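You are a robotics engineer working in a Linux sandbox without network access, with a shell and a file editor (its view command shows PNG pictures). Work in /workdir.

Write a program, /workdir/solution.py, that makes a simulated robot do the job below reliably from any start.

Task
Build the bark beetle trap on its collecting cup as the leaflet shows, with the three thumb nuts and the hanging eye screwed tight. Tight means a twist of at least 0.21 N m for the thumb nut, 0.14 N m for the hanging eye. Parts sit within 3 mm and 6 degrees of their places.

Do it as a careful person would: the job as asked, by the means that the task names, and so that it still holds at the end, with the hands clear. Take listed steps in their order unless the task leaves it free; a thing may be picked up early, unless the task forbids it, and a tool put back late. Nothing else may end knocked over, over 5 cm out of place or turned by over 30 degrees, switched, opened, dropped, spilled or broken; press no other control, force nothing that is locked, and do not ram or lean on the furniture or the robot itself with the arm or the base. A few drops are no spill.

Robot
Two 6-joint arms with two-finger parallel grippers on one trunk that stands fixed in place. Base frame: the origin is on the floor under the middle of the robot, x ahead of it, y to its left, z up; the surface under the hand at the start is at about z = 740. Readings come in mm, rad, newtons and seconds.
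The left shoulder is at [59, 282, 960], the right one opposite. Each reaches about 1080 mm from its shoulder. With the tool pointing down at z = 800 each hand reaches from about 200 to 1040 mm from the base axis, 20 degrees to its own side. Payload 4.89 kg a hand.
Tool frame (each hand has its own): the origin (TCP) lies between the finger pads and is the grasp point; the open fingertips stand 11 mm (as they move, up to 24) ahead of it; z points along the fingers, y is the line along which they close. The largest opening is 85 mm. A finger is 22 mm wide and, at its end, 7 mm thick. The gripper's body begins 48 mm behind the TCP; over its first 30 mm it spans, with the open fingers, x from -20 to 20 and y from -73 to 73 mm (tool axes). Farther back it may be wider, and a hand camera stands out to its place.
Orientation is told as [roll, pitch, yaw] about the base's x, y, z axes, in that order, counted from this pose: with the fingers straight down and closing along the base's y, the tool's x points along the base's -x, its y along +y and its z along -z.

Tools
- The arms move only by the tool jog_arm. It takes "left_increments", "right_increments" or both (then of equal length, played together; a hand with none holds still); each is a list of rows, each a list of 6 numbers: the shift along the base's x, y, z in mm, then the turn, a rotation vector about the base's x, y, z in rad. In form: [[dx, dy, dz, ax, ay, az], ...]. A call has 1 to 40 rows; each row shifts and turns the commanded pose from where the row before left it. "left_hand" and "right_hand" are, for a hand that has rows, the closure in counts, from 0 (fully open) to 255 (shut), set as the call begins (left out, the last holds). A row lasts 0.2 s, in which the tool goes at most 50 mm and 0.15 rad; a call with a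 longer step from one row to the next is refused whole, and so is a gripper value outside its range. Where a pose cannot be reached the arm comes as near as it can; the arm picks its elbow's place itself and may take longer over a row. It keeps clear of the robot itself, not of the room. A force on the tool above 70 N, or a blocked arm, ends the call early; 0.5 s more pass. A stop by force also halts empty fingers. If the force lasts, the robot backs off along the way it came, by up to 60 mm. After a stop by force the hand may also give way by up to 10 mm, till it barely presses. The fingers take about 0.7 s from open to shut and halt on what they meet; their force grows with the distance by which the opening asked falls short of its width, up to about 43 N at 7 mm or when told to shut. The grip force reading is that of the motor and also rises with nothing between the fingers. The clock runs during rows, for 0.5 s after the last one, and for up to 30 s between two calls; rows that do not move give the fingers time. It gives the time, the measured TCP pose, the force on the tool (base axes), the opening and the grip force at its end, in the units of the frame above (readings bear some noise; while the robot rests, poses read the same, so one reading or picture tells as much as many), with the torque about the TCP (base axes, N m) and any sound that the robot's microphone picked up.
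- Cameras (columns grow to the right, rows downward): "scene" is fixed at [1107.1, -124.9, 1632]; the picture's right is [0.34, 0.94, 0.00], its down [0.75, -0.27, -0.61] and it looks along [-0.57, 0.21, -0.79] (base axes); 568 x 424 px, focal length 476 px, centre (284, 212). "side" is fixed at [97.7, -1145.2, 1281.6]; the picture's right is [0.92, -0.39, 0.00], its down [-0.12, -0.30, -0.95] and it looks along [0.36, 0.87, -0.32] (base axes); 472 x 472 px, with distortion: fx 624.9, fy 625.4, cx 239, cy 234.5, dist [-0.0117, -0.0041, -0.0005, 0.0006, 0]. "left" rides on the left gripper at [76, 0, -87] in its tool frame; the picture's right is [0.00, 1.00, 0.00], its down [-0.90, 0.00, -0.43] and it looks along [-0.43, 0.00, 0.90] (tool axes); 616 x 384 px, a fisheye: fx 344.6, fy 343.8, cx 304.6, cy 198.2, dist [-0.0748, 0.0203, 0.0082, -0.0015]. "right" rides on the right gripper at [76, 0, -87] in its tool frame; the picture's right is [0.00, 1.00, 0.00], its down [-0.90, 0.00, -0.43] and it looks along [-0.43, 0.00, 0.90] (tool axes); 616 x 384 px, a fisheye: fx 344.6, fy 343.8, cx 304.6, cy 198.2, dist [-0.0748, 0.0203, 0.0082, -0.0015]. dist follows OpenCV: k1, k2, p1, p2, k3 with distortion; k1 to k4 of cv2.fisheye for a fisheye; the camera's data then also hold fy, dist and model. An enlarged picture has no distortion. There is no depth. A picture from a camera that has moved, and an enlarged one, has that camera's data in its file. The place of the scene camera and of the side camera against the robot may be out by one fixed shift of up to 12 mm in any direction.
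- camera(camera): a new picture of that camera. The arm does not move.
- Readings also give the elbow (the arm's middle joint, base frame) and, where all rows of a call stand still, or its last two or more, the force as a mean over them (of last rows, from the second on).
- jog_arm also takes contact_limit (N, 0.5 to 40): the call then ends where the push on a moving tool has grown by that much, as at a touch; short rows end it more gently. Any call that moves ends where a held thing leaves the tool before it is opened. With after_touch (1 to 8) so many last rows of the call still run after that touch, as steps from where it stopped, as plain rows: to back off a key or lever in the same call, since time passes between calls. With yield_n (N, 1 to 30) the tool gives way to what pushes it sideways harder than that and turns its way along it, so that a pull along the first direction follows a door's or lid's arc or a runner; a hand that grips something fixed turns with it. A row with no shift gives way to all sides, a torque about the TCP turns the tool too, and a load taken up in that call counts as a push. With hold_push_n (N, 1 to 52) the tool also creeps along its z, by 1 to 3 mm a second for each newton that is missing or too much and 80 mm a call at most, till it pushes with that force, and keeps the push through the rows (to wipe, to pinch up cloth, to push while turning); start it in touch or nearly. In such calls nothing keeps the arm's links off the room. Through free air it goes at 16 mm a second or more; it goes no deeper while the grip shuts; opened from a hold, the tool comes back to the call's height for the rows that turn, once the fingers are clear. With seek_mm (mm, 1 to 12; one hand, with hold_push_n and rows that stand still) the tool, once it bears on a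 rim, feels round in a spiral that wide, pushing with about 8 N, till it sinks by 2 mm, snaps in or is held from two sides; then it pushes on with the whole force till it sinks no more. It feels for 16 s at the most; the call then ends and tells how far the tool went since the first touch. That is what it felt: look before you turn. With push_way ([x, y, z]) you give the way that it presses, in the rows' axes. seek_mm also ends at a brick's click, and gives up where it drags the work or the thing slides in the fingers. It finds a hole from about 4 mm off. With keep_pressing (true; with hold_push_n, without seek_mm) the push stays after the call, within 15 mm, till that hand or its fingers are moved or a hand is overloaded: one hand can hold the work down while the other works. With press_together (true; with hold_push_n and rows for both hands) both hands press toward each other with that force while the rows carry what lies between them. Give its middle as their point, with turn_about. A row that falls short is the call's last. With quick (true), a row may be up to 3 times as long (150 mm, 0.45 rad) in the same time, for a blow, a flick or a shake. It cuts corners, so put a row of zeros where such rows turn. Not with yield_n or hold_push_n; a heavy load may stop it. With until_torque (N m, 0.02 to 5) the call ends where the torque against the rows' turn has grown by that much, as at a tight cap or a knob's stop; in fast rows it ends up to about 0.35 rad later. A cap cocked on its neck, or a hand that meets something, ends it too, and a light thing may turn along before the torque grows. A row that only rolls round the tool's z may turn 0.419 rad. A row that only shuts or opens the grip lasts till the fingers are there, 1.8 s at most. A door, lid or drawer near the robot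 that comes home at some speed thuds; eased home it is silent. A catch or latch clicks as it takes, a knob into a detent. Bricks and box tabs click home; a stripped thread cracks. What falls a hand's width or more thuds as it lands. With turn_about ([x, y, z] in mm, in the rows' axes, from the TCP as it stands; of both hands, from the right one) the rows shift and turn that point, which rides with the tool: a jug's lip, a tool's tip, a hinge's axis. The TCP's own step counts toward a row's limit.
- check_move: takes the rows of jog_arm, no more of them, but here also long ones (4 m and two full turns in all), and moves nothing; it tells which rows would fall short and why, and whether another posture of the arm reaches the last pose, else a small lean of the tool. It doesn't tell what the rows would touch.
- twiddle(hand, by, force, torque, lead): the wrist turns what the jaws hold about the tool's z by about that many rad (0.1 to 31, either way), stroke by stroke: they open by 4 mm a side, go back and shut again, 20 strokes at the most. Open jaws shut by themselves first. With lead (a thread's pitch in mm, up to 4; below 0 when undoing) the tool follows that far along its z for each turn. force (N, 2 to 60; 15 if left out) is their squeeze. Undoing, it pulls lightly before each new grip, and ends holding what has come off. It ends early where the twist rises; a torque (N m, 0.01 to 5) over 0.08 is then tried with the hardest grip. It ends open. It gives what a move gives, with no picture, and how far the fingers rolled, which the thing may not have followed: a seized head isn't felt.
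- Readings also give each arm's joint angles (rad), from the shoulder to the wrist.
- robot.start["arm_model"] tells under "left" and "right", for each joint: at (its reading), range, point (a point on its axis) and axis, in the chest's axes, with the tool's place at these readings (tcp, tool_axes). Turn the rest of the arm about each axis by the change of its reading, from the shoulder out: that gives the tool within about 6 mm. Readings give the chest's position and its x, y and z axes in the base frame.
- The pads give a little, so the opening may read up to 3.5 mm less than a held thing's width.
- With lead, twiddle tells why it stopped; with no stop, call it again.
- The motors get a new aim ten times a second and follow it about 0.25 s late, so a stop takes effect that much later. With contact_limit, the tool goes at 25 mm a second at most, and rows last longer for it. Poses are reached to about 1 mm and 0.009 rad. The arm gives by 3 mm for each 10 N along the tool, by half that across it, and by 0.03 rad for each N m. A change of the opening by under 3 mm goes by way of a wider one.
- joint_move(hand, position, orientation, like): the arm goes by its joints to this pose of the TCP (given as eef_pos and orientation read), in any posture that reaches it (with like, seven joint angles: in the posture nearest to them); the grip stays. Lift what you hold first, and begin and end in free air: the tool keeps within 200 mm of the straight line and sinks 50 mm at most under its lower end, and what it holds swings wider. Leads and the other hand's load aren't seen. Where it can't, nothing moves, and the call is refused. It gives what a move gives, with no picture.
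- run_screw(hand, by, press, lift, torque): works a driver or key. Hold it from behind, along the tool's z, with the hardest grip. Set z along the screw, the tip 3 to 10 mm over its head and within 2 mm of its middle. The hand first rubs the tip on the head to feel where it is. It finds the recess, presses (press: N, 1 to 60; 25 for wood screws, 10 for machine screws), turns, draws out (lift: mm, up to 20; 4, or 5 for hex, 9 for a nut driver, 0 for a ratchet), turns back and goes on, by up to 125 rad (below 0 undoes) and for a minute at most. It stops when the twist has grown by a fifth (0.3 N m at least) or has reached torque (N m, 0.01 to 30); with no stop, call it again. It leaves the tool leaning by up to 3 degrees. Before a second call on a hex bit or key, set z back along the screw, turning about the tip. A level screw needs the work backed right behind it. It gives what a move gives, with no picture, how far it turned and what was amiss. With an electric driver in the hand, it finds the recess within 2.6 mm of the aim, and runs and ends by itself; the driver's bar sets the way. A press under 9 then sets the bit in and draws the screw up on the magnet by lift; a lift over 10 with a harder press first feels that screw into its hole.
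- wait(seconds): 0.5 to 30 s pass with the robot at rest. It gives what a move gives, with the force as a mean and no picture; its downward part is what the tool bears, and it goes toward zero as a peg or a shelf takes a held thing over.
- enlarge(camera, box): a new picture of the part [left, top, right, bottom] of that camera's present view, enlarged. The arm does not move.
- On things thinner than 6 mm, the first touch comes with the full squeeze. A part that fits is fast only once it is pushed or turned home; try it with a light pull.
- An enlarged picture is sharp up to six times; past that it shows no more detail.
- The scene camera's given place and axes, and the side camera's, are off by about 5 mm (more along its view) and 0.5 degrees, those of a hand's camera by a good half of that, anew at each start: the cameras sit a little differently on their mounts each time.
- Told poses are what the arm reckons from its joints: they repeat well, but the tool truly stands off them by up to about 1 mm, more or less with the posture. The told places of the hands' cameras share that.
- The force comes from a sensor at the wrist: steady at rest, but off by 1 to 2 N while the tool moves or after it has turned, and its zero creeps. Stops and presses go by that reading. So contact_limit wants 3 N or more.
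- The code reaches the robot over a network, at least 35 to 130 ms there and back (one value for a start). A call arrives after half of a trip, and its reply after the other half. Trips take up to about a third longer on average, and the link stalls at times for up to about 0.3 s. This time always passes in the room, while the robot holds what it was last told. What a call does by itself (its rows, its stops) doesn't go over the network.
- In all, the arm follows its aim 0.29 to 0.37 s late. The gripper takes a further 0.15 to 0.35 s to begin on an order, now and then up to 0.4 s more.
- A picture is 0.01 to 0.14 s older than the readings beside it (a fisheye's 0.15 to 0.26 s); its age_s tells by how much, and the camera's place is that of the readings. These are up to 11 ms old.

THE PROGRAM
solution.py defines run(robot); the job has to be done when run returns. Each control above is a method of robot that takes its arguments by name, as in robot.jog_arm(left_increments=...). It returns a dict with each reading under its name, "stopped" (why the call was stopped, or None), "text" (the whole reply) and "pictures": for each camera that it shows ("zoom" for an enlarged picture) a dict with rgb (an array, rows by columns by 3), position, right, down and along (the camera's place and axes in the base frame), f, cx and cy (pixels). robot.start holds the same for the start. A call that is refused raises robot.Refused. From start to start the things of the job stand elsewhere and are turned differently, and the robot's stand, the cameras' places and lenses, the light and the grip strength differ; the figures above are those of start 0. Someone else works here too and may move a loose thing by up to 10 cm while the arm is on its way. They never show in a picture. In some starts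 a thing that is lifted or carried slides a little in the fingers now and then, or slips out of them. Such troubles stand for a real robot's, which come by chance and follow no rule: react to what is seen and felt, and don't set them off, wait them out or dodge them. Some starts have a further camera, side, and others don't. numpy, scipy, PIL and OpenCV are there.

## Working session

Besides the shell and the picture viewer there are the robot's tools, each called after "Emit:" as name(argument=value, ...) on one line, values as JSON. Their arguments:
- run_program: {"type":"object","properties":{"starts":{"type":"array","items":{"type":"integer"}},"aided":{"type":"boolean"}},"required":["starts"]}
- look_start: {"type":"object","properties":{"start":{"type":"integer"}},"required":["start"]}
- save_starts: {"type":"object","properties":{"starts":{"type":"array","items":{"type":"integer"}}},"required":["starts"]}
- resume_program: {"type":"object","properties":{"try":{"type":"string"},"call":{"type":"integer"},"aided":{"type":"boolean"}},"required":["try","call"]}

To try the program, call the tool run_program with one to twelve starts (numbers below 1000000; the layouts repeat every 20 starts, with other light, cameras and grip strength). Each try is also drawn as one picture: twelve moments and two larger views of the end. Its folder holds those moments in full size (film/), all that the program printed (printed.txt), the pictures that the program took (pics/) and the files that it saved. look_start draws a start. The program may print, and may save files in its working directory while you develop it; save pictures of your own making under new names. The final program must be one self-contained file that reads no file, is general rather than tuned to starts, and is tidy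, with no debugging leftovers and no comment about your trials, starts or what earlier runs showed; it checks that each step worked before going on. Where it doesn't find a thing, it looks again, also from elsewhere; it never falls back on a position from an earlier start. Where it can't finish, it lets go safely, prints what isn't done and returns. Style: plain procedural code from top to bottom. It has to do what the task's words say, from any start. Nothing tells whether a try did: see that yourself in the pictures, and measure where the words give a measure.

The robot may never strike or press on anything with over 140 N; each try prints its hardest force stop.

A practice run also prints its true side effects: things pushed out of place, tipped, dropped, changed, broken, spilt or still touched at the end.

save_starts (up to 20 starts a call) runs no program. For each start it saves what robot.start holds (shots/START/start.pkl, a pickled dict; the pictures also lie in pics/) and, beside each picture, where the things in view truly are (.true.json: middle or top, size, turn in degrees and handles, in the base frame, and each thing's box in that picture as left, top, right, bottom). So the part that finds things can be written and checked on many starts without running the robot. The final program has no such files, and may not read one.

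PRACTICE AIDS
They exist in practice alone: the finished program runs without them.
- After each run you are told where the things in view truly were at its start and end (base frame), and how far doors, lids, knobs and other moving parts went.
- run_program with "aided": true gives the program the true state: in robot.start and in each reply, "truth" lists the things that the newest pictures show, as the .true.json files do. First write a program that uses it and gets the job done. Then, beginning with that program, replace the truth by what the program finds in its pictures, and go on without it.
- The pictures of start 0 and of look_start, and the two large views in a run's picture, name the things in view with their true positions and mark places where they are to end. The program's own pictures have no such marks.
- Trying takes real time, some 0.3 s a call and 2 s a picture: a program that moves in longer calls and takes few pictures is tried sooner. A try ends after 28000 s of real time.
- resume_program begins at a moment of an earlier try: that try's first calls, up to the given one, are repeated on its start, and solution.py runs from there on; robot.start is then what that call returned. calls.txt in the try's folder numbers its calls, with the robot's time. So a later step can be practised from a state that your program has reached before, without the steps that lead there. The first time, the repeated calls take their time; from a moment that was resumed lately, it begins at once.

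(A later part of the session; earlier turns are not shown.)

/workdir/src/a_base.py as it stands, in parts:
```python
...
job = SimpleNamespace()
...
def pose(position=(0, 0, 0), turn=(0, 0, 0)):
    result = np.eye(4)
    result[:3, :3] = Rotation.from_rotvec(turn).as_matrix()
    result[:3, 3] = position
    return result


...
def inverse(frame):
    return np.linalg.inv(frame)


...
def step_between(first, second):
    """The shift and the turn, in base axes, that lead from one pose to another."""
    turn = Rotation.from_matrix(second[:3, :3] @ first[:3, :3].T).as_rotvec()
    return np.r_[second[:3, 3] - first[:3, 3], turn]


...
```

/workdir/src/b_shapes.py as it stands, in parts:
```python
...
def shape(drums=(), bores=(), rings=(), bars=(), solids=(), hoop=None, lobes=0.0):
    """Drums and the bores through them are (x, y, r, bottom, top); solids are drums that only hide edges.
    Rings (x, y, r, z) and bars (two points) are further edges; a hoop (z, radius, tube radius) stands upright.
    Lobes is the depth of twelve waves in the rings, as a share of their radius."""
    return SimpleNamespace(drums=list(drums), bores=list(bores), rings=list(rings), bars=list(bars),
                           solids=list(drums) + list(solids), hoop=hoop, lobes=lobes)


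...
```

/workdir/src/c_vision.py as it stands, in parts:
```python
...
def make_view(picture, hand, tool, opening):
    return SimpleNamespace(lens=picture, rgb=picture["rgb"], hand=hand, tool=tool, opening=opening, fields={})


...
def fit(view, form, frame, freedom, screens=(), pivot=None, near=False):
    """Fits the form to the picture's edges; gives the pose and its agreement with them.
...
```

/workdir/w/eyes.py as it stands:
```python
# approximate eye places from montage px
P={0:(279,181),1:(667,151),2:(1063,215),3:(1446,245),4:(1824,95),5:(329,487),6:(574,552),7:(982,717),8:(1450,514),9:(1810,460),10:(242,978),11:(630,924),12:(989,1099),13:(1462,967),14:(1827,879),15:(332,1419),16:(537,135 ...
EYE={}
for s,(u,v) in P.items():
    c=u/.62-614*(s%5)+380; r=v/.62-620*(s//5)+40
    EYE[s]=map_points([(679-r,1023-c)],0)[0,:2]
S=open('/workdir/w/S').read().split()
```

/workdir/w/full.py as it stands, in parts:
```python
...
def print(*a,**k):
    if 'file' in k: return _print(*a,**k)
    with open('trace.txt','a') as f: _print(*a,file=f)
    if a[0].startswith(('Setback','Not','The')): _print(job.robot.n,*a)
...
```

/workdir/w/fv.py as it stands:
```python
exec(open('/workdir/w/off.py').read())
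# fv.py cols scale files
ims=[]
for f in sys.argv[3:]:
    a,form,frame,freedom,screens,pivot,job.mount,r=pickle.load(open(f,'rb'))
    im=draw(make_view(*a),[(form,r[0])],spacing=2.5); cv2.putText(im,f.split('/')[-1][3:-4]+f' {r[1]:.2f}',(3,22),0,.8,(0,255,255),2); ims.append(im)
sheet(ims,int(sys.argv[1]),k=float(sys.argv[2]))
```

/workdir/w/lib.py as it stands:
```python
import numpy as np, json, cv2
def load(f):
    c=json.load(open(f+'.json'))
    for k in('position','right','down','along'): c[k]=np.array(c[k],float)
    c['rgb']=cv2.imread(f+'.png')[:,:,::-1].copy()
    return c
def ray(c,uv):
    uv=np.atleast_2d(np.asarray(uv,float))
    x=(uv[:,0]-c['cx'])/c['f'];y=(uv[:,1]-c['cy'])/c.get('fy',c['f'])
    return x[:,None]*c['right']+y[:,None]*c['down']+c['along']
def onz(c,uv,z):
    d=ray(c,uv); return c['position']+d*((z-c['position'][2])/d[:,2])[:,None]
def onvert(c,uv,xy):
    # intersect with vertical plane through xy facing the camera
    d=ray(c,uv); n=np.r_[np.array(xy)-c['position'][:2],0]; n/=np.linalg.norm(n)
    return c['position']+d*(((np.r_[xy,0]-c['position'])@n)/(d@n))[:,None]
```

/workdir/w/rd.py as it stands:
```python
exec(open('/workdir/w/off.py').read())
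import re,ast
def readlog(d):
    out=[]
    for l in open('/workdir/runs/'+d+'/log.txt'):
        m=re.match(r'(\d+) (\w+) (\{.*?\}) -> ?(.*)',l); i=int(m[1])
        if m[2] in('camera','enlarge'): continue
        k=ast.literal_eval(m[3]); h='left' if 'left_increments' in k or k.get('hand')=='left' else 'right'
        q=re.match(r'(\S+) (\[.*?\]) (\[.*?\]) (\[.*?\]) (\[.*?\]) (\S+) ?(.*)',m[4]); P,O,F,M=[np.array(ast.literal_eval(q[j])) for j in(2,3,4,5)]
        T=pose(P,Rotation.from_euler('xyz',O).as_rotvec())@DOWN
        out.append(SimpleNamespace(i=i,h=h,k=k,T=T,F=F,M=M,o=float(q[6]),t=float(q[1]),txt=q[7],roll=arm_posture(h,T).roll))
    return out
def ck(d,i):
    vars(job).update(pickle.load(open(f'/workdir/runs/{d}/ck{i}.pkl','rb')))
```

```bash
cd /workdir; python3 w/l.py 022_start40 769 800 | cut -c1-220
```

```text
769 R 6x[0 0 75|0.00]  > 547.7 38.9 1085.5 | -.01 .00 2.90 F 0 0 -0 M -.05 .08 .01 o 42.5  ## install eye call 769 real 4960
770 R 34x[137 -379 0|-4.45] o85 > 684.5 -339.5 1085.5 | -.01 .00 -1.55 F -7 -1 -3 M -.15 -.72 .08 o 85.3  
771 R 10x[0 0 -235|0.00]  > 684.9 -339.4 850.6 | -.01 .00 -1.55 F -6 -2 -4 M -.01 -.67 .10 o 85.3  
772 pic locate .75 [ .05 -.58 -.5 1.05 13.52 13.51]
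773 R 2x[1 0 0|0.04] o21 > 685.9 -339.7 850.4 | -.02 .01 -1.51 F -6 -1 -4 M -.11 -.68 .07 o 21.1  
774 R 2x[-0 0 -32|-0.00]  > 684.9 -338.5 818.2 | -.02 .01 -1.51 F -6 -1 -3 M -.11 -.67 .08 o 21.1  
775 R 12x[1 -1 -36|0.00]  co5.0 > 686.0 -339.1 782.9 | -.02 .01 -1.51 F -0 1 0 M -.10 -.02 .00 o 21.1  
776 R 1x[0 0 0|0.00] o0 > 686.1 -339.1 782.9 | -.02 .01 -1.51 F 0 1 -0 M -.15 -.04 .00 o 8.2  
777 R 12x[0 0 303|0.00]  > 686.2 -339.6 1084.5 | -.02 .01 -1.51 F 0 0 -2 M -.02 .00 -.01 o 8.2  
778 R 18x[-95 453 0|2.14]  > 591.6 113.5 1084.7 | -.01 .01 .63 F 4 0 1 M .10 .36 -.05 o 8.2  
779 R 2x[0 0 -9|-0.00]  > 591.6 113.2 1076.3 | -.01 .01 .63 F 4 1 1 M -.01 .46 -.04 o 8.2  
780 pic g .64 [ .19 -.6 2.25 -3.74 -2.86 34.93] | g .69 [ .15 -.93 2.46 -46. -22.71 62.98]
781 pic g .54 [-.37 -1.78 -.16 -.63 -.64 7.07] | g .55 [-.39 -1.86 -.15 -.94 -.59 7.4 ]
782 pic measure_trap .96 [-.98 -.24 -.01 . -.01 -.01]
783 R 2x[-15 -9 -8|0.04]  > 576.4 103.8 1067.9 | -.04 .03 .68 F 4 1 1 M .08 .40 -.07 o 8.2  
784 R 12x[-0 0 -17|-0.00]  co4.0 > 576.6 103.5 1059.5 | -.03 .03 .68 F 1 -1 1 M .18 .18 .01 o 8.5 row 8 : the force on the tool changed by as much as was asked; the commanded pose now lies on the row's line, as far along
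785 pic g .82 [ -1.9 .57 -5.05 -1.74 -4.39 -59.17] | g .65 [ -3.56 .14 -3.54 3.86 -69.31 -101.64] | ## The hanging eye did not go on; lining it up again.
786 R 2x[-1 -1 14|-0.08]  > 575.5 102.7 1073.2 | -.05 .06 .59 F -0 0 -0 M -.05 -.02 .00 o 8.2  
787 R 2x[13 9 0|-0.00]  > 588.5 112.0 1073.3 | -.05 .06 .59 F -0 0 -1 M -.06 -.04 .02 o 8.2  
788 pic g .72 [ 1.98 -.66 5.66 12.95 36.37 -12.65] | g .66 [ -.38 -.54 8.25 5.83 105.45 102.53]
789 pic g .12 [ 2.52 -6.9 -.1 1.59 .35 -9.43] | g .57 [ -.25 -14.46 -.12 -.85 -.31 -63.64]
790 pic measure_trap .96 [-.99 .05 -.01 -. -.01 .01]
791 R 3x[-13 -22 -4|-0.08]  > 575.9 89.8 1069.1 | -.05 .03 .52 F -0 0 -1 M -.09 -.03 .00 o 8.2  
792 R 12x[-1 -0 -17|0.00]  co4.0 > 575.7 89.2 1059.7 | -.03 .03 .52 F 1 -2 1 M .24 .12 .02 o 8.5 row 8 : the force on the tool changed by as much as was asked; the commanded pose now lies on the row's line, as far along 
793 pic g .67 [ .25 .03 .83 -38.78 -17.4 67.55] | g .62 [ -2.76 .11 -2.95 19.56 -104.93 -29.47]
794 R 13x[3 -2 -0|-1.50]  un0.1 > 577.9 87.6 1059.8 | -.06 .08 -.98 F -4 0 -3 M .13 -.81 .03 o 8.8  
795 R 1x[0 0 0|0.00] o21 > 577.9 87.6 1059.9 | -.06 .08 -.98 F -2 -0 -2 M -.07 -.23 .00 o 21.1  
796 R 2x[0 0 25|0.00]  > 577.9 87.5 1085.4 | -.06 .08 -.98 F -3 -0 -2 M -.04 -.31 -.02 o 21.1  
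797 pic confirm_seat .68 [ .68 -.01 .03 -3.16 -5.4 -5.55]
798 R 3x[-2 1 2|-0.03] o52 > 575.8 88.7 1087.3 | -.01 -.01 -1.01 F -3 -1 -2 M .03 -.27 .02 o 52.4  
799 R 9x[0 0 0|3.14] o52 > 575.9 88.9 1086.5 | -.02 .00 2.13 F 2 0 1 M .09 .24 -.03 o 52.4  
800 pic centre_on .81 [ .18 .09 .27 -5.34 1.26 41.14]
```

```bash
cd /workdir; python3 w/l.py 022_start41 147 152 | cut -c1-200;  python3 w/l.py 022_start45 124 129 | cut -c1-200; python3 w/l.py 022_start45 223 228 | cut -c1-200; time python3 w/plan.py 0 1 5
```

```text
147 R 2x[-10 -6 -9|-0.01]  > 570.0 -63.8 1047.8 | -.00 -.01 .43 F 1 1 1 M -.11 .15 .03 o 15.7  
148 R 10x[0 0 -13|-0.00]  co4.0 > 570.7 -63.7 1034.6 | -.00 -.01 .43 F -0 -1 -0 M .09 -.07 .03 o 15.7  
149 R 19x[-0 0 -75|0.00]  co5.0 > 570.5 -63.8 959.7 | -.00 -.01 .43 F 0 0 0 M .00 .02 -.03 o 15.7  
150 R 1x[0 0 0|0.00] o28 > 570.5 -63.8 959.8 | -.00 -.01 .43 F 0 -0 0 M .02 .05 -.03 o 28.4 heard: thud 
151 R 7x[0 0 124|0.00]  > 570.8 -64.0 1083.8 | -.00 -.01 .43 F -0 0 -0 M -.04 -.04 -.05 o 28.4  
152 pic confirm_seat .98 [ .16 -.49 .21 .09 .26 . ] | ## Fitted: short spacer. | ## install funnel call 152 real 591
124 L 2x[-7 4 -8|0.00]  > 622.4 -72.5 1048.1 | -.00 -.00 -.48 F -0 -0 -0 M .02 -.03 .02 o 16.1  
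125 L 10x[0 0 -13|-0.00]  co4.0 > 622.8 -72.7 1034.8 | -.00 -.00 -.48 F -1 0 -0 M -.04 -.08 -.02 o 16.1  
126 L 19x[0 0 -76|0.00]  co5.0 > 622.9 -72.4 959.5 | -.00 -.00 -.48 F 0 -0 1 M .01 .04 .01 o 16.1  
127 L 1x[0 0 0|0.00] o28 > 622.9 -72.4 959.5 | -.00 -.00 -.48 F 0 0 0 M -.05 .02 .01 o 28.1 heard: thud 
128 L 7x[0 0 124|0.00]  > 622.7 -72.4 1083.0 | -.00 -.00 -.48 F 0 -0 -0 M .06 .03 -.01 o 28.1  
129 pic confirm_seat .98 [-.31 -.1 .64 -.58 -.23 -. ] | ## Fitted: short spacer. | ## install short call 129 real 588
223 R 2x[-7 7 -8|-0.00]  > 756.4 -83.7 1031.7 | -.00 .99 -1.00 F -3 -7 0 M .43 -.09 -.70 o 14.8  
224 R 10x[-1 -0 -14|0.00]  co4.0 > 755.6 -83.6 1017.7 | -.00 .99 -1.00 F 0 -0 -0 M .02 .02 .00 o 14.8  
225 R 25x[1 -0 -107|-0.00]  co5.0 > 755.6 -83.7 1009.1 | -.01 .99 -1.00 F 0 -0 0 M .02 .01 .00 o 14.8 row 5 : the force on the tool changed by as much as was asked; the commanded pose now lies on the 
226 R 1x[0 0 0|0.00] o28 > 755.5 -83.6 1009.2 | -.00 .99 -1.00 F -0 0 0 M -.02 -.03 -.03 o 28.1 heard: thud 
227 R 6x[0 0 76|0.00]  > 755.5 -83.8 1084.9 | -.00 .99 -1.00 F -0 0 -0 M .02 -.01 -.04 o 28.1  
228 pic confirm_seat .87 [-.13 .59 1.12 2.33 1.15 . ] | ## Fitted: short spacer. | ## install funnel call 228 real 927
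0 13s si^16 fuL(1.4) sh~.15^76 sh^76 sh^76 fuL^24 sh^32 sh^32 sh^32 fuL ho vi loL[1.9] lo lo roL nu nu nu ey
1 13s si^16 fuL(1.4) shL^76 sh^76 sh^76 fuL^24 sh^32 sh^32 sh^32 fuL ho vi~.15 lo lo lo roL nu[3.0] nu nu ey~.15[2.1]>(540,-160) ey
5 15s si^28 fuL(1.4) shL~.15^76 shL^76 sh^76 fuL^24 sh^32 sh^32 sh~1.00 fuL ho vi loL~.30 lo lo roL nu nu~.15[3.1]>(520,80) nuL nuL~.30>(520,-10) nu ey
real	0m41.433s
user	0m41.475s
sys	0m0.097s
```

```bash
cd /workdir; python3 w/l.py 022_start40 800 812 | cut -c1-200; cd runs/022_start40; python3 ../../w/fv.py 3 0.7 $PWD/fit772* $(ls $PWD/fit780* | head -1) $(ls $PWD/fit785* | head -1) $(ls $PWD/fit788* | head -1) $(ls $PWD/fit793* | head -1) $PWD/fit800*; python3 - <<'E'
exec(open('/workdir/w/rd.py').read())
ck('022_start40',19); print(job.cup.frame, [ (p.kind,p.frame[:3,3]) for p in job.parts])
E
```

```text
800 pic centre_on .81 [ .18 .09 .27 -5.34 1.26 41.14]
801 R 10x[0 -1 -32|-0.00]  co6.0 > 576.2 88.0 1055.1 | -.02 .00 2.13 F 0 0 0 M .01 .03 .01 o 52.4  
802 R 23x[0 0 -2|-4.44] o6 un0.08 > 576.3 88.0 1054.2 | -.01 .00 -1.35 F -6 -1 -2 M -.14 -.67 .03 o 8.2 row 20 : the torque grew by the amount asked; 
803 R 9x[0 0 0|3.14] o52 > 576.3 88.0 1054.2 | -.01 -.00 1.81 F -0 -1 -0 M .09 -.04 .00 o 52.4  
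804 pic centre_on .81 [-.07 -.37 -.95 2.5 -8.45 16.47]
805 R 2x[-0 -0 -0|0.00]  co6.0 > 576.2 88.0 1054.2 | -.01 -.00 1.81 F 0 0 0 M .01 .03 -.01 o 52.4  
806 R 21x[0 0 -2|-4.12] o6 un0.08 > 576.2 88.1 1053.7 | -.01 -.01 -.49 F -4 -0 -2 M .02 -.38 .02 o 8.2 row 14 : the torque grew by the amount asked; 
807 R 9x[0 0 0|3.14] o52 > 576.3 87.8 1053.9 | .01 .01 2.66 F 1 0 0 M -.04 .12 -.02 o 52.4  
808 pic centre_on .72 [ .17 -.06 -.02 -9.51 7.73 13.86]
809 R 2x[0 -0 -0|0.00]  co6.0 > 576.4 87.6 1053.9 | .00 .00 2.66 F 0 0 0 M -.05 .02 .01 o 52.4  
810 R 25x[0 0 -2|-4.97] o6 un0.08 > 576.2 87.7 1053.4 | .00 .00 -.08 F -4 -1 -1 M -.02 -.45 .02 o 8.2 row 16 : the torque grew by the amount asked; 
811 R 9x[0 0 0|3.14] o52 > 576.3 87.8 1053.5 | -.00 .00 3.07 F 0 -0 0 M .05 .02 .00 o 52.7  
812 pic centre_on .77 [ .1 .18 -.23 1.42 1.8 21.38]
[[  1.    -0.07   0.   577.27]
 [  0.07   1.    -0.   104.26]
 [ -0.     0.     1.   738.87]
 [  0.     0.     0.     1.  ]] [('cup', array([577.27, 104.26, 738.87])), ('eye', array([ 684.3 , -339.29,  740.  ]))]
```

View /workdir/w/a.png

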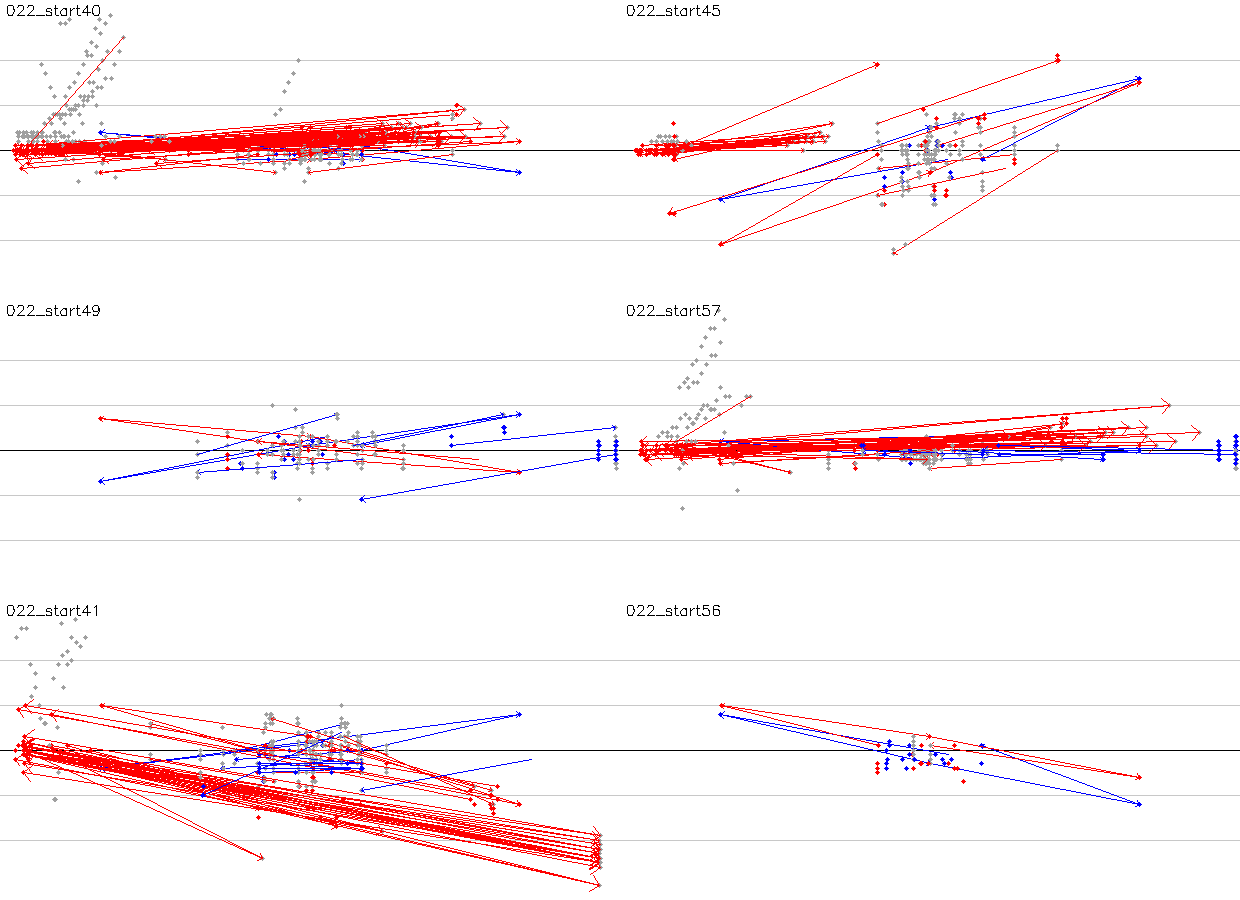

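```bash
cd /workdir; D=runs/022_start40; python3 w/fv.py 3 0.65 $D/fit772* $(ls $D/fit780* | head -1) $(ls $D/fit785* | head -1) $(ls $D/fit788* | head -1) $(ls $D/fit793* | head -1) $D/fit800*
```

```text
(no output)
```

View /workdir/w/a.png

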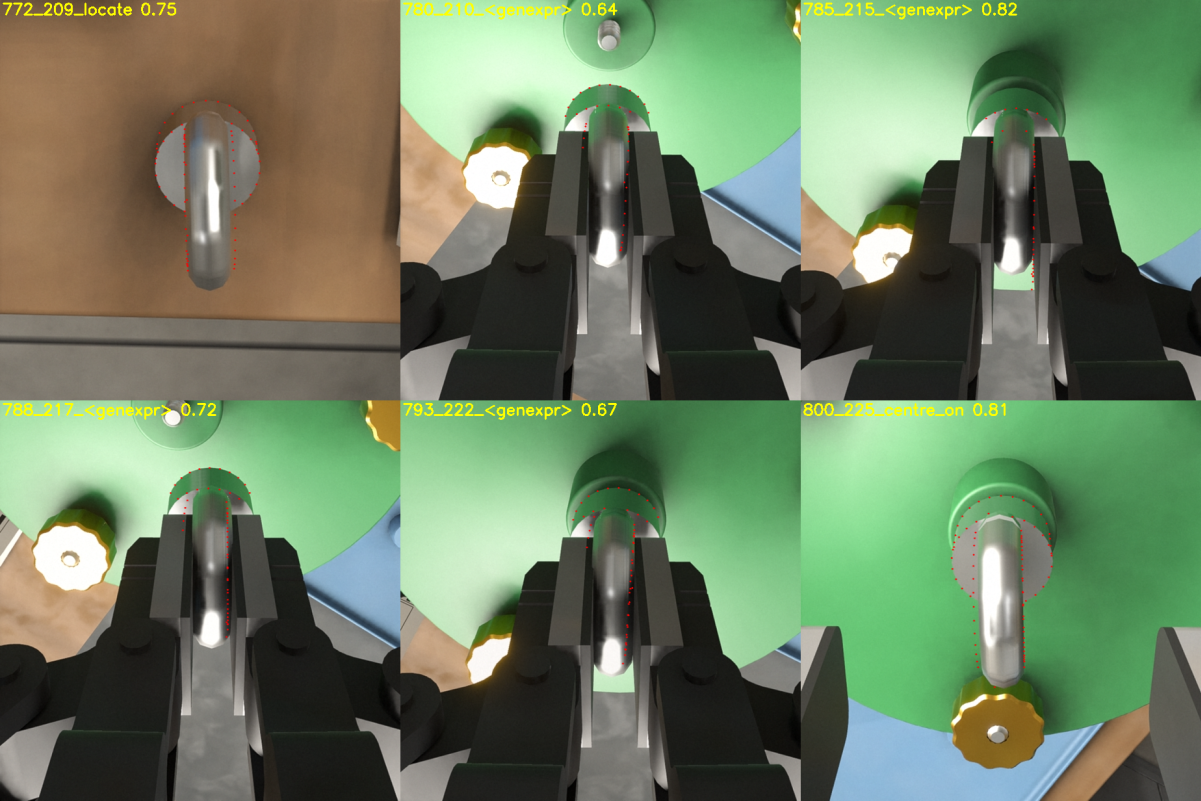

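```bash
cd /workdir; grep -l "install eye" runs/*/trace.txt runs/*/printed.txt 2>/dev/null; ls runs | tr '\n' ' '; grep -il "eye" runs/*/printed.txt | tr '\n' ' '
```

```text
runs/022_start40/trace.txt
runs/022_start41/trace.txt
002_start0 003_start0 004_start0 005_start0 006_start0 007_start0 007_start1 007_start2 007_start3 007_start4 007_start5 007_start6 007_start7 007_start8 007_start9 008_start12 008_start14 008_start15 008_start16 008_start17 008_start6 009_start0 010_start0 011_start0 011_start2 011_start4 012_start0 013_start0 014_start0 015_start0 016_start0 017_start0 018_start0 019_start0 020_start0 021_start21 021_start23 021_start25 021_start27 021_start28 021_start29 021_start30 021_start31 021_start33 021_start38 021_start39 022_start40 022_start41 022_start42 022_start44 022_start45 022_start49 022_start56 022_start57 runs/010_start0/printed.txt runs/012_start0/printed.txt runs/013_start0/printed.txt runs/022_start40/printed.txt runs/022_start41/printed.txt runs/022_start42/printed.txt runs/022_start44/printed.txt runs/022_start45/printed.txt runs/022_start49/printed.txt runs/022_start56/printed.txt runs/022_start57/printed.txt 
```

```bash
cd /workdir; for d in 010 012 013; do echo == $d; grep -i -n "eye" runs/${d}_start0/printed.txt | cut -c1-200 | head -8; ls runs/${d}_start0 | grep -v ^fit | tr '\n' ' '; done; for d in 010 012 013 014 015 016 017 018 019 020; do echo == $d; awk '{ if ($0 ~ /\] (7|8)\.[0-9] /) print }' runs/${d}_start0/log.txt | head -9 | cut -c1-260 | sed 's/jog_arm//; s/_increments//; s/, /,/g'; done 2>/dev/null | head -60
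```

```text
== 010
12:KeyError: 'left'
calls.txt film film.png log.txt pics printed.txt solution.py == 012
1:holder [462. -91. 755.] 0.81; roof [627. 476. 764.] 0.78; sieve [ 456. -240.  756.] 0.77; funnel [629. 310. 772.] 0.72; funnel [431. 273. 772.] 0.71; funnel [456. 488. 772.] 0.7; cup [575. 101. 770.
calls.txt ck-1.pkl ck0.pkl ck1.pkl film film.png log.txt pics printed.txt solution.py == 013
9:eye 4
calls.txt eye.pkl eye_f.pkl film film.png funnel.pkl funnel_f.pkl holder.pkl holder_f.pkl log.txt long.pkl long_f.pkl nut.pkl nut_f.pkl pics printed.txt roof.pkl roof_f.pkl short.pkl short_f.pkl sieve.pkl sieve_f.pkl solution.py vial.pkl vial_f.pkl == 010
== 012
== 013
== 014
== 015
== 016
== 017
== 018
== 019
== 020
537  {'right': (1,[0.0,0.0,0.0,0.0,0.0,0.0]),'right_hand': 255} -> 1179.1 [685.6,-339.9,782.3] [-0.007,0.005,-1.52] [0.1,0.1,-0.4] [-0.02,0.03,0.01] 8.0 right joints allow a turn about the tool's z of: [1.571,-4.363]
538  {'right': (12,[0.0,0.0,302.84,0.0,0.0,0.0])} -> 1182.3 [685.2,-339.7,1085.1] [-0.009,0.005,-1.52] [0.5,0.2,-1.7] [-0.02,0.09,-0.03] 8.0 right joints allow a turn about the tool's z of: [1.571,-4.363]
539  {'right': (18,[-86.22,450.35,0.0,0.02,-0.0,2.08])} -> 1186.7 [599.5,110.1,1085.1] [0.005,0.012,0.559] [1.8,2.4,-1.5] [-0.49,0.32,0.07] 8.0 right joints allow a turn about the tool's z of: [2.967,-2.967]
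540  {'right': (2,[0.0,-0.0,-11.18,0.0,-0.0,0.0])} -> 1187.9 [599.7,110.2,1073.8] [0.005,0.01,0.559] [1.7,2.4,-1.6] [-0.5,0.34,0.09] 8.0 right joints allow a turn about the tool's z of: [2.967,-2.967]
543  {'right': (2,[-14.36,-6.61,-8.9,-0.01,0.01,0.02])} -> 1189.5 [585.3,103.5,1065.0] [0.007,0.025,0.576] [1.4,2.9,-1.8] [-0.56,0.29,0.08] 8.0 right joints allow a turn about the tool's z of: [2.967,-2.967]
544  {'right': (16,[0.0,0.0,-18.0,0.0,0.0,0.0]),'contact_limit': 4.0} -> 1192.1 [584.6,103.8,1055.7] [0.005,0.021,0.576] [-2.7,-0.1,-0.9] [-0.03,-0.19,0.01] 8.0 right joints allow a turn about the tool's z of: [2.967,-2.967] s
545  {'right': (10,[0.0,0.0,0.0,-0.05,-0.02,-2.73]),'until_torque': 0.1} -> 1194.9 [585.5,104.0,1055.4] [-0.005,0.002,-2.145] [-1.3,-3.5,-1.4] [0.87,-0.43,-0.08] 8.0 right joints allow a turn about the tool's z of: [0.175,-5.7
548  {'right': (14,[0.0,0.0,0.0,-0.05,-0.02,-3.14]),'until_torque': 0.1,'right_hand': 237} -> 1203.0 [584.6,103.2,1055.3] [-0.007,-0.005,-2.149] [-3.4,-5.8,0.7] [0.77,-0.43,-0.1] 8.0 right joints allow a turn about the tool's 
550  {'right': (14,[0.0,0.0,0.0,-0.05,-0.02,-3.14]),'until_torque': 0.1,'right_hand': 237} -> 1210.8 [584.5,104.1,1055.8] [-0.007,0.003,-2.147] [-3.6,-2.3,3.6] [0.71,-0.35,-0.1] 8.0 right joints allow a turn about the tool's z
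```

```bash
cd /workdir; cat > /tmp/e.py <<'E'
exec(open('/workdir/w/off.py').read())
F=[]
for f in sorted(glob.glob('runs/022_start40/fit[78]*')+glob.glob('runs/022_start41/fit[56]*')):
    d=pickle.load(open(f,'rb'))
    if d[1].hoop and not any(g[0].split('_')[1]==f.split('_')[1] for g in F): F.append((f,d))
F=F[:9]+F[-6:]
print([f[0][14:-4] for f in F])
for hoop,top in [((29,13,4.5),12),((29,13,4.0),12),((28,13,4.0),12),((29,14,4.0),12),((28,14,4.0),12),((29,13,3.7),12),((28,14,3.7),12),((27,13,3.8),12)]:
    form=shape(drums=[(0,0,11,0,top)],hoop=hoop); o=[]
    for f,(a,_,frame,freedom,screens,pivot,job.mount,r) in F:
        q=fit(make_view(*a),form,frame,freedom,screens,pivot); o.append(q[1])
    print(hoop,np.array(o),np.mean(o).round(3))
E
python3 /tmp/e.py
```

```text
['40/fit772_209_locate', '40/fit780_210_<genexpr>', '40/fit785_215_<genexpr>', '40/fit788_217_<genexpr>', '40/fit793_222_<genexpr>', '40/fit797_224_confirm_seat', '40/fit800_225_centre_on', '40/fit804_226_centre_on', '40/fit808_227_centre_on', '41/fit580_194_confirm_seat', '41/fit592_198_confirm_seat', '41/fit602_202_confirm_seat', '41/fit611_206_confirm_seat', '41/fit656_207_locate', '41/fit664_208_locate']
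(29, 13, 4.5) [0.75 0.64 0.82 0.72 0.67 0.68 0.81 0.81 0.72 0.21 0.25 0.25 0.22 0.53 0.4 ] 0.566
(29, 13, 4.0) [0.92 0.73 0.78 0.73 0.74 0.96 0.96 0.92 0.83 0.22 0.21 0.22 0.22 0.58 0.43] 0.63
(28, 13, 4.0) [0.89 0.74 0.78 0.74 0.71 0.96 0.92 0.9  0.81 0.22 0.21 0.21 0.22 0.59 0.39] 0.618
(29, 14, 4.0) [0.92 0.73 0.81 0.77 0.78 0.95 0.96 0.96 0.88 0.18 0.21 0.18 0.21 0.58 0.45] 0.638
(28, 14, 4.0) [0.91 0.72 0.78 0.77 0.7  0.95 0.95 0.97 0.87 0.2  0.2  0.18 0.23 0.57 0.38] 0.625
(29, 13, 3.7) [0.83 0.71 0.88 0.82 0.82 0.84 0.88 0.88 0.77 0.21 0.18 0.2  0.2  0.57 0.43] 0.615
(28, 14, 3.7) [0.95 0.78 0.83 0.84 0.8  0.79 0.87 0.83 0.74 0.17 0.22 0.23 0.23 0.56 0.36] 0.613
(27, 13, 3.8) [0.85 0.81 0.82 0.82 0.87 0.89 0.86 0.85 0.75 0.21 0.22 0.24 0.25 0.56 0.39] 0.626
```

```bash
cd /workdir; cat > /tmp/e.py <<'E'
exec(open('/workdir/w/off.py').read())
F=[]
for f in sorted(glob.glob('runs/022_start40/fit[78]*')):
    d=pickle.load(open(f,'rb'))
    if d[1].hoop and not any(g[0].split('_')[1]==f.split('_')[1] for g in F): F.append((f,d))
F=F[:9]
for hoop,r0,top in [((29,13.5,4.0),11,12),((29,13.5,4.0),11,14),((29,13.5,4.0),10.8,12),((27,13,4),11,12),((27,13,3.9),10.9,12)]:
    form=shape(drums=[(0,0,r0,0,top)],hoop=hoop); print(hoop,r0,top); hold=None
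    for f,(a,_,frame,freedom,screens,pivot,job.mount,r) in F:
        v=make_view(*a)
        if 'genexpr' in f:
            hold=inverse(v.tool)@frame if hold is None else hold; frame=v.tool@hold
        q=fit(v,form,frame,freedom,screens,pivot); P=pivot if pivot is not None else pose(frame[:3,3])
        print('  ',f[20:24],f'{q[1]:.2f}',step_between(np.eye(4),inverse(P)@q[0]@inverse(frame)@P)*(1,1,1,1e3,1e3,1e3), (inverse(v.tool)@q[0])[:3,3], q[0][2,3].round(1))
E
python3 /tmp/e.py
```

```text
(29, 13.5, 4.0) 11 12
   772_ 0.92 [ 0.17 -0.44 -0.   -2.31  0.4  20.1 ] [  0.04   0.77 110.6 ] 740.0
   780_ 0.74 [  0.61  -0.29   1.83 -19.93 -31.   -23.56] [-0.36  0.21 45.21] 1031.1
   785_ 0.62 [ -2.14  -0.7   -2.67 -35.83 -39.01 -10.98] [-3.3   0.18 40.69] 1018.7
   788_ 0.73 [  0.56  -0.36   2.23 -11.55 -31.34 -28.56] [-0.42 -0.06 45.62] 1027.8
   793_ 0.73 [ -2.2    0.56  -2.71   3.35 -36.48  12.75] [-3.3   0.47 40.67] 1018.9
   797_ 0.97 [  0.57   0.13   0.55  -4.99  -3.28 -15.13] [-4.29  3.27 73.13] 1012.1
   800_ 0.96 [ 0.34 -0.13  0.94  2.84  1.34 42.61] [ 0.96  1.24 73.96] 1012.5
   804_ 0.95 [-0.08 -0.64 -0.42  1.72  2.32 26.12] [ 0.65  0.49 42.77] 1011.4
   808_ 0.86 [ 0.36 -0.07  0.34 -1.12  4.21 -1.5 ] [ 0.13 -0.44 42.66] 1011.2
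(29, 13.5, 4.0) 11 14
   772_ 0.85 [ 0.15 -0.24 -1.71  2.97  1.59 24.18] [  0.24   0.76 112.31] 738.3
   780_ 0.65 [  0.19  -0.35   2.14 -18.46 -19.31 -17.53] [-0.5   0.11 45.53] 1030.8
   785_ 0.59 [ -1.88  -0.72  -3.15 -35.35 -38.8  -11.43] [-3.03  0.15 40.21] 1019.2
   788_ 0.74 [  0.4   -0.99   1.58 -40.77  -8.5   19.83] [-0.03 -0.01 44.96] 1028.5
   793_ 0.78 [ -2.19   0.56  -2.7    3.54 -37.15  13.52] [-3.31  0.46 40.68] 1018.9
   797_ 0.92 [  0.56   0.1   -1.56  -4.05  -1.28 -14.59] [-4.48  3.38 75.23] 1010.0
   800_ 0.84 [ 0.6  -1.09  1.48 -0.6   8.68 42.64] [ 1.91  1.53 73.42] 1013.1
   804_ 0.87 [-0.14 -0.52 -2.65  0.54  5.8  18.4 ] [ 0.53  0.54 44.99] 1009.2
   808_ 0.80 [ 0.24  0.06 -1.84  6.16  2.13 22.89] [-0.04 -0.52 44.84] 1009.1
(29, 13.5, 4.0) 10.8 12
   772_ 0.94 [ 0.15  0.46  2.31 -4.8   0.03 19.75] [  0.95   0.75 108.29] 742.3
   780_ 0.74 [  0.7   -0.81   1.61 -37.62 -20.13  26.07] [-0.01  0.09 44.99] 1031.3
   785_ 0.61 [ -2.01  -0.71  -2.91 -36.16 -44.64 -10.97] [-3.31  0.18 40.45] 1019.0
   788_ 0.68 [  0.82  -0.44   1.75 -11.59 -21.96 -22.  ] [ 0.07 -0.15 45.14] 1028.3
   793_ 0.73 [ -2.08   0.55  -2.83   3.65 -27.55  13.54] [-2.97  0.46 40.56] 1019.1
   797_ 0.97 [  0.15   0.8    2.45  -7.35  -3.18 -16.06] [-3.34  3.19 71.3 ] 1014.0
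   800_ 0.97 [ 0.84 -0.95  2.95  4.11  2.94 39.71] [ 1.92  1.23 71.96] 1014.5
   804_ 0.97 [ 0.14 -1.5   0.99  3.64  2.6  26.87] [ 1.53  0.47 41.35] 1012.8
   808_ 0.91 [ 1.24 -0.47  1.98  1.48  6.7   5.07] [ 1.11 -0.47 41.02] 1012.9
(27, 13, 4) 11 12
   772_ 0.86 [ 0.17 -0.52 -0.2  -3.63  1.68 29.85] [ -0.04   0.76 110.8 ] 739.8
   780_ 0.75 [  0.4   -0.32   2.16 -17.76 -29.64 -19.56] [-0.54  0.12 45.55] 1030.8
   785_ 0.66 [ -2.01  -0.11  -3.94  -3.29 -34.   -68.  ] [-3.05  0.01 39.45] 1020.0
   788_ 0.67 [  0.79  -0.75   1.12 -32.8  -17.06  -5.98] [ 0.17  0.05 44.51] 1028.9
   793_ 0.54 [ -2.03  -0.73  -3.28 -35.3  -46.85 -10.33] [-3.39  0.14 40.07] 1019.6
   797_ 0.90 [  0.6    0.01   0.19  -5.3   -0.91 -14.29] [-4.44  3.26 73.47] 1011.8
   800_ 0.88 [ 0.31 -0.06  0.75  3.1   0.59 50.4 ] [ 0.88  1.23 74.15] 1012.3
   804_ 0.85 [-0.08 -0.51 -0.7   1.28 -4.06 42.04] [ 0.52  0.46 43.04] 1011.2
   808_ 0.81 [ 0.29  0.02  0.14  5.54 -0.54 27.64] [ 0.03 -0.49 42.86] 1011.0
(27, 13, 3.9) 10.9 12
   772_ 0.73 [ 0.15  0.    1.1  -1.97  1.94 39.79] [  0.49   0.75 109.5 ] 741.1
   780_ 0.74 [ -0.32  -0.54   2.92 -25.93  -5.32  15.1 ] [-0.67  0.09 46.32] 1030.0
   785_ 0.67 [ -1.95  -0.02  -4.45  -3.08 -15.72 -68.56] [-2.55  0.08 38.95] 1020.5
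   788_ 0.71 [ -0.17  -0.93   3.15 -34.75 -10.25  29.12] [-0.65 -0.09 46.54] 1026.9
   793_ 0.78 [ -1.5    0.31  -3.23 -10.64 -51.61 -35.61] [-2.97  0.6  40.13] 1019.5
   797_ 0.78 [  0.43   0.55   1.52   0.08  -9.78 -10.33] [-3.79  3.34 72.18] 1013.1
   800_ 0.79 [ 0.53 -0.45  1.7   0.94  7.19  9.93] [ 1.33  1.24 73.21] 1013.3
   804_ 0.76 [ 0.06 -0.99  0.13  2.92 -5.43 52.48] [ 1.02  0.43 42.21] 1012.0
   808_ 0.77 [  0.72  -0.26   1.    -3.4    5.5  -22.59] [ 0.54 -0.43 42.  ] 1011.9
```

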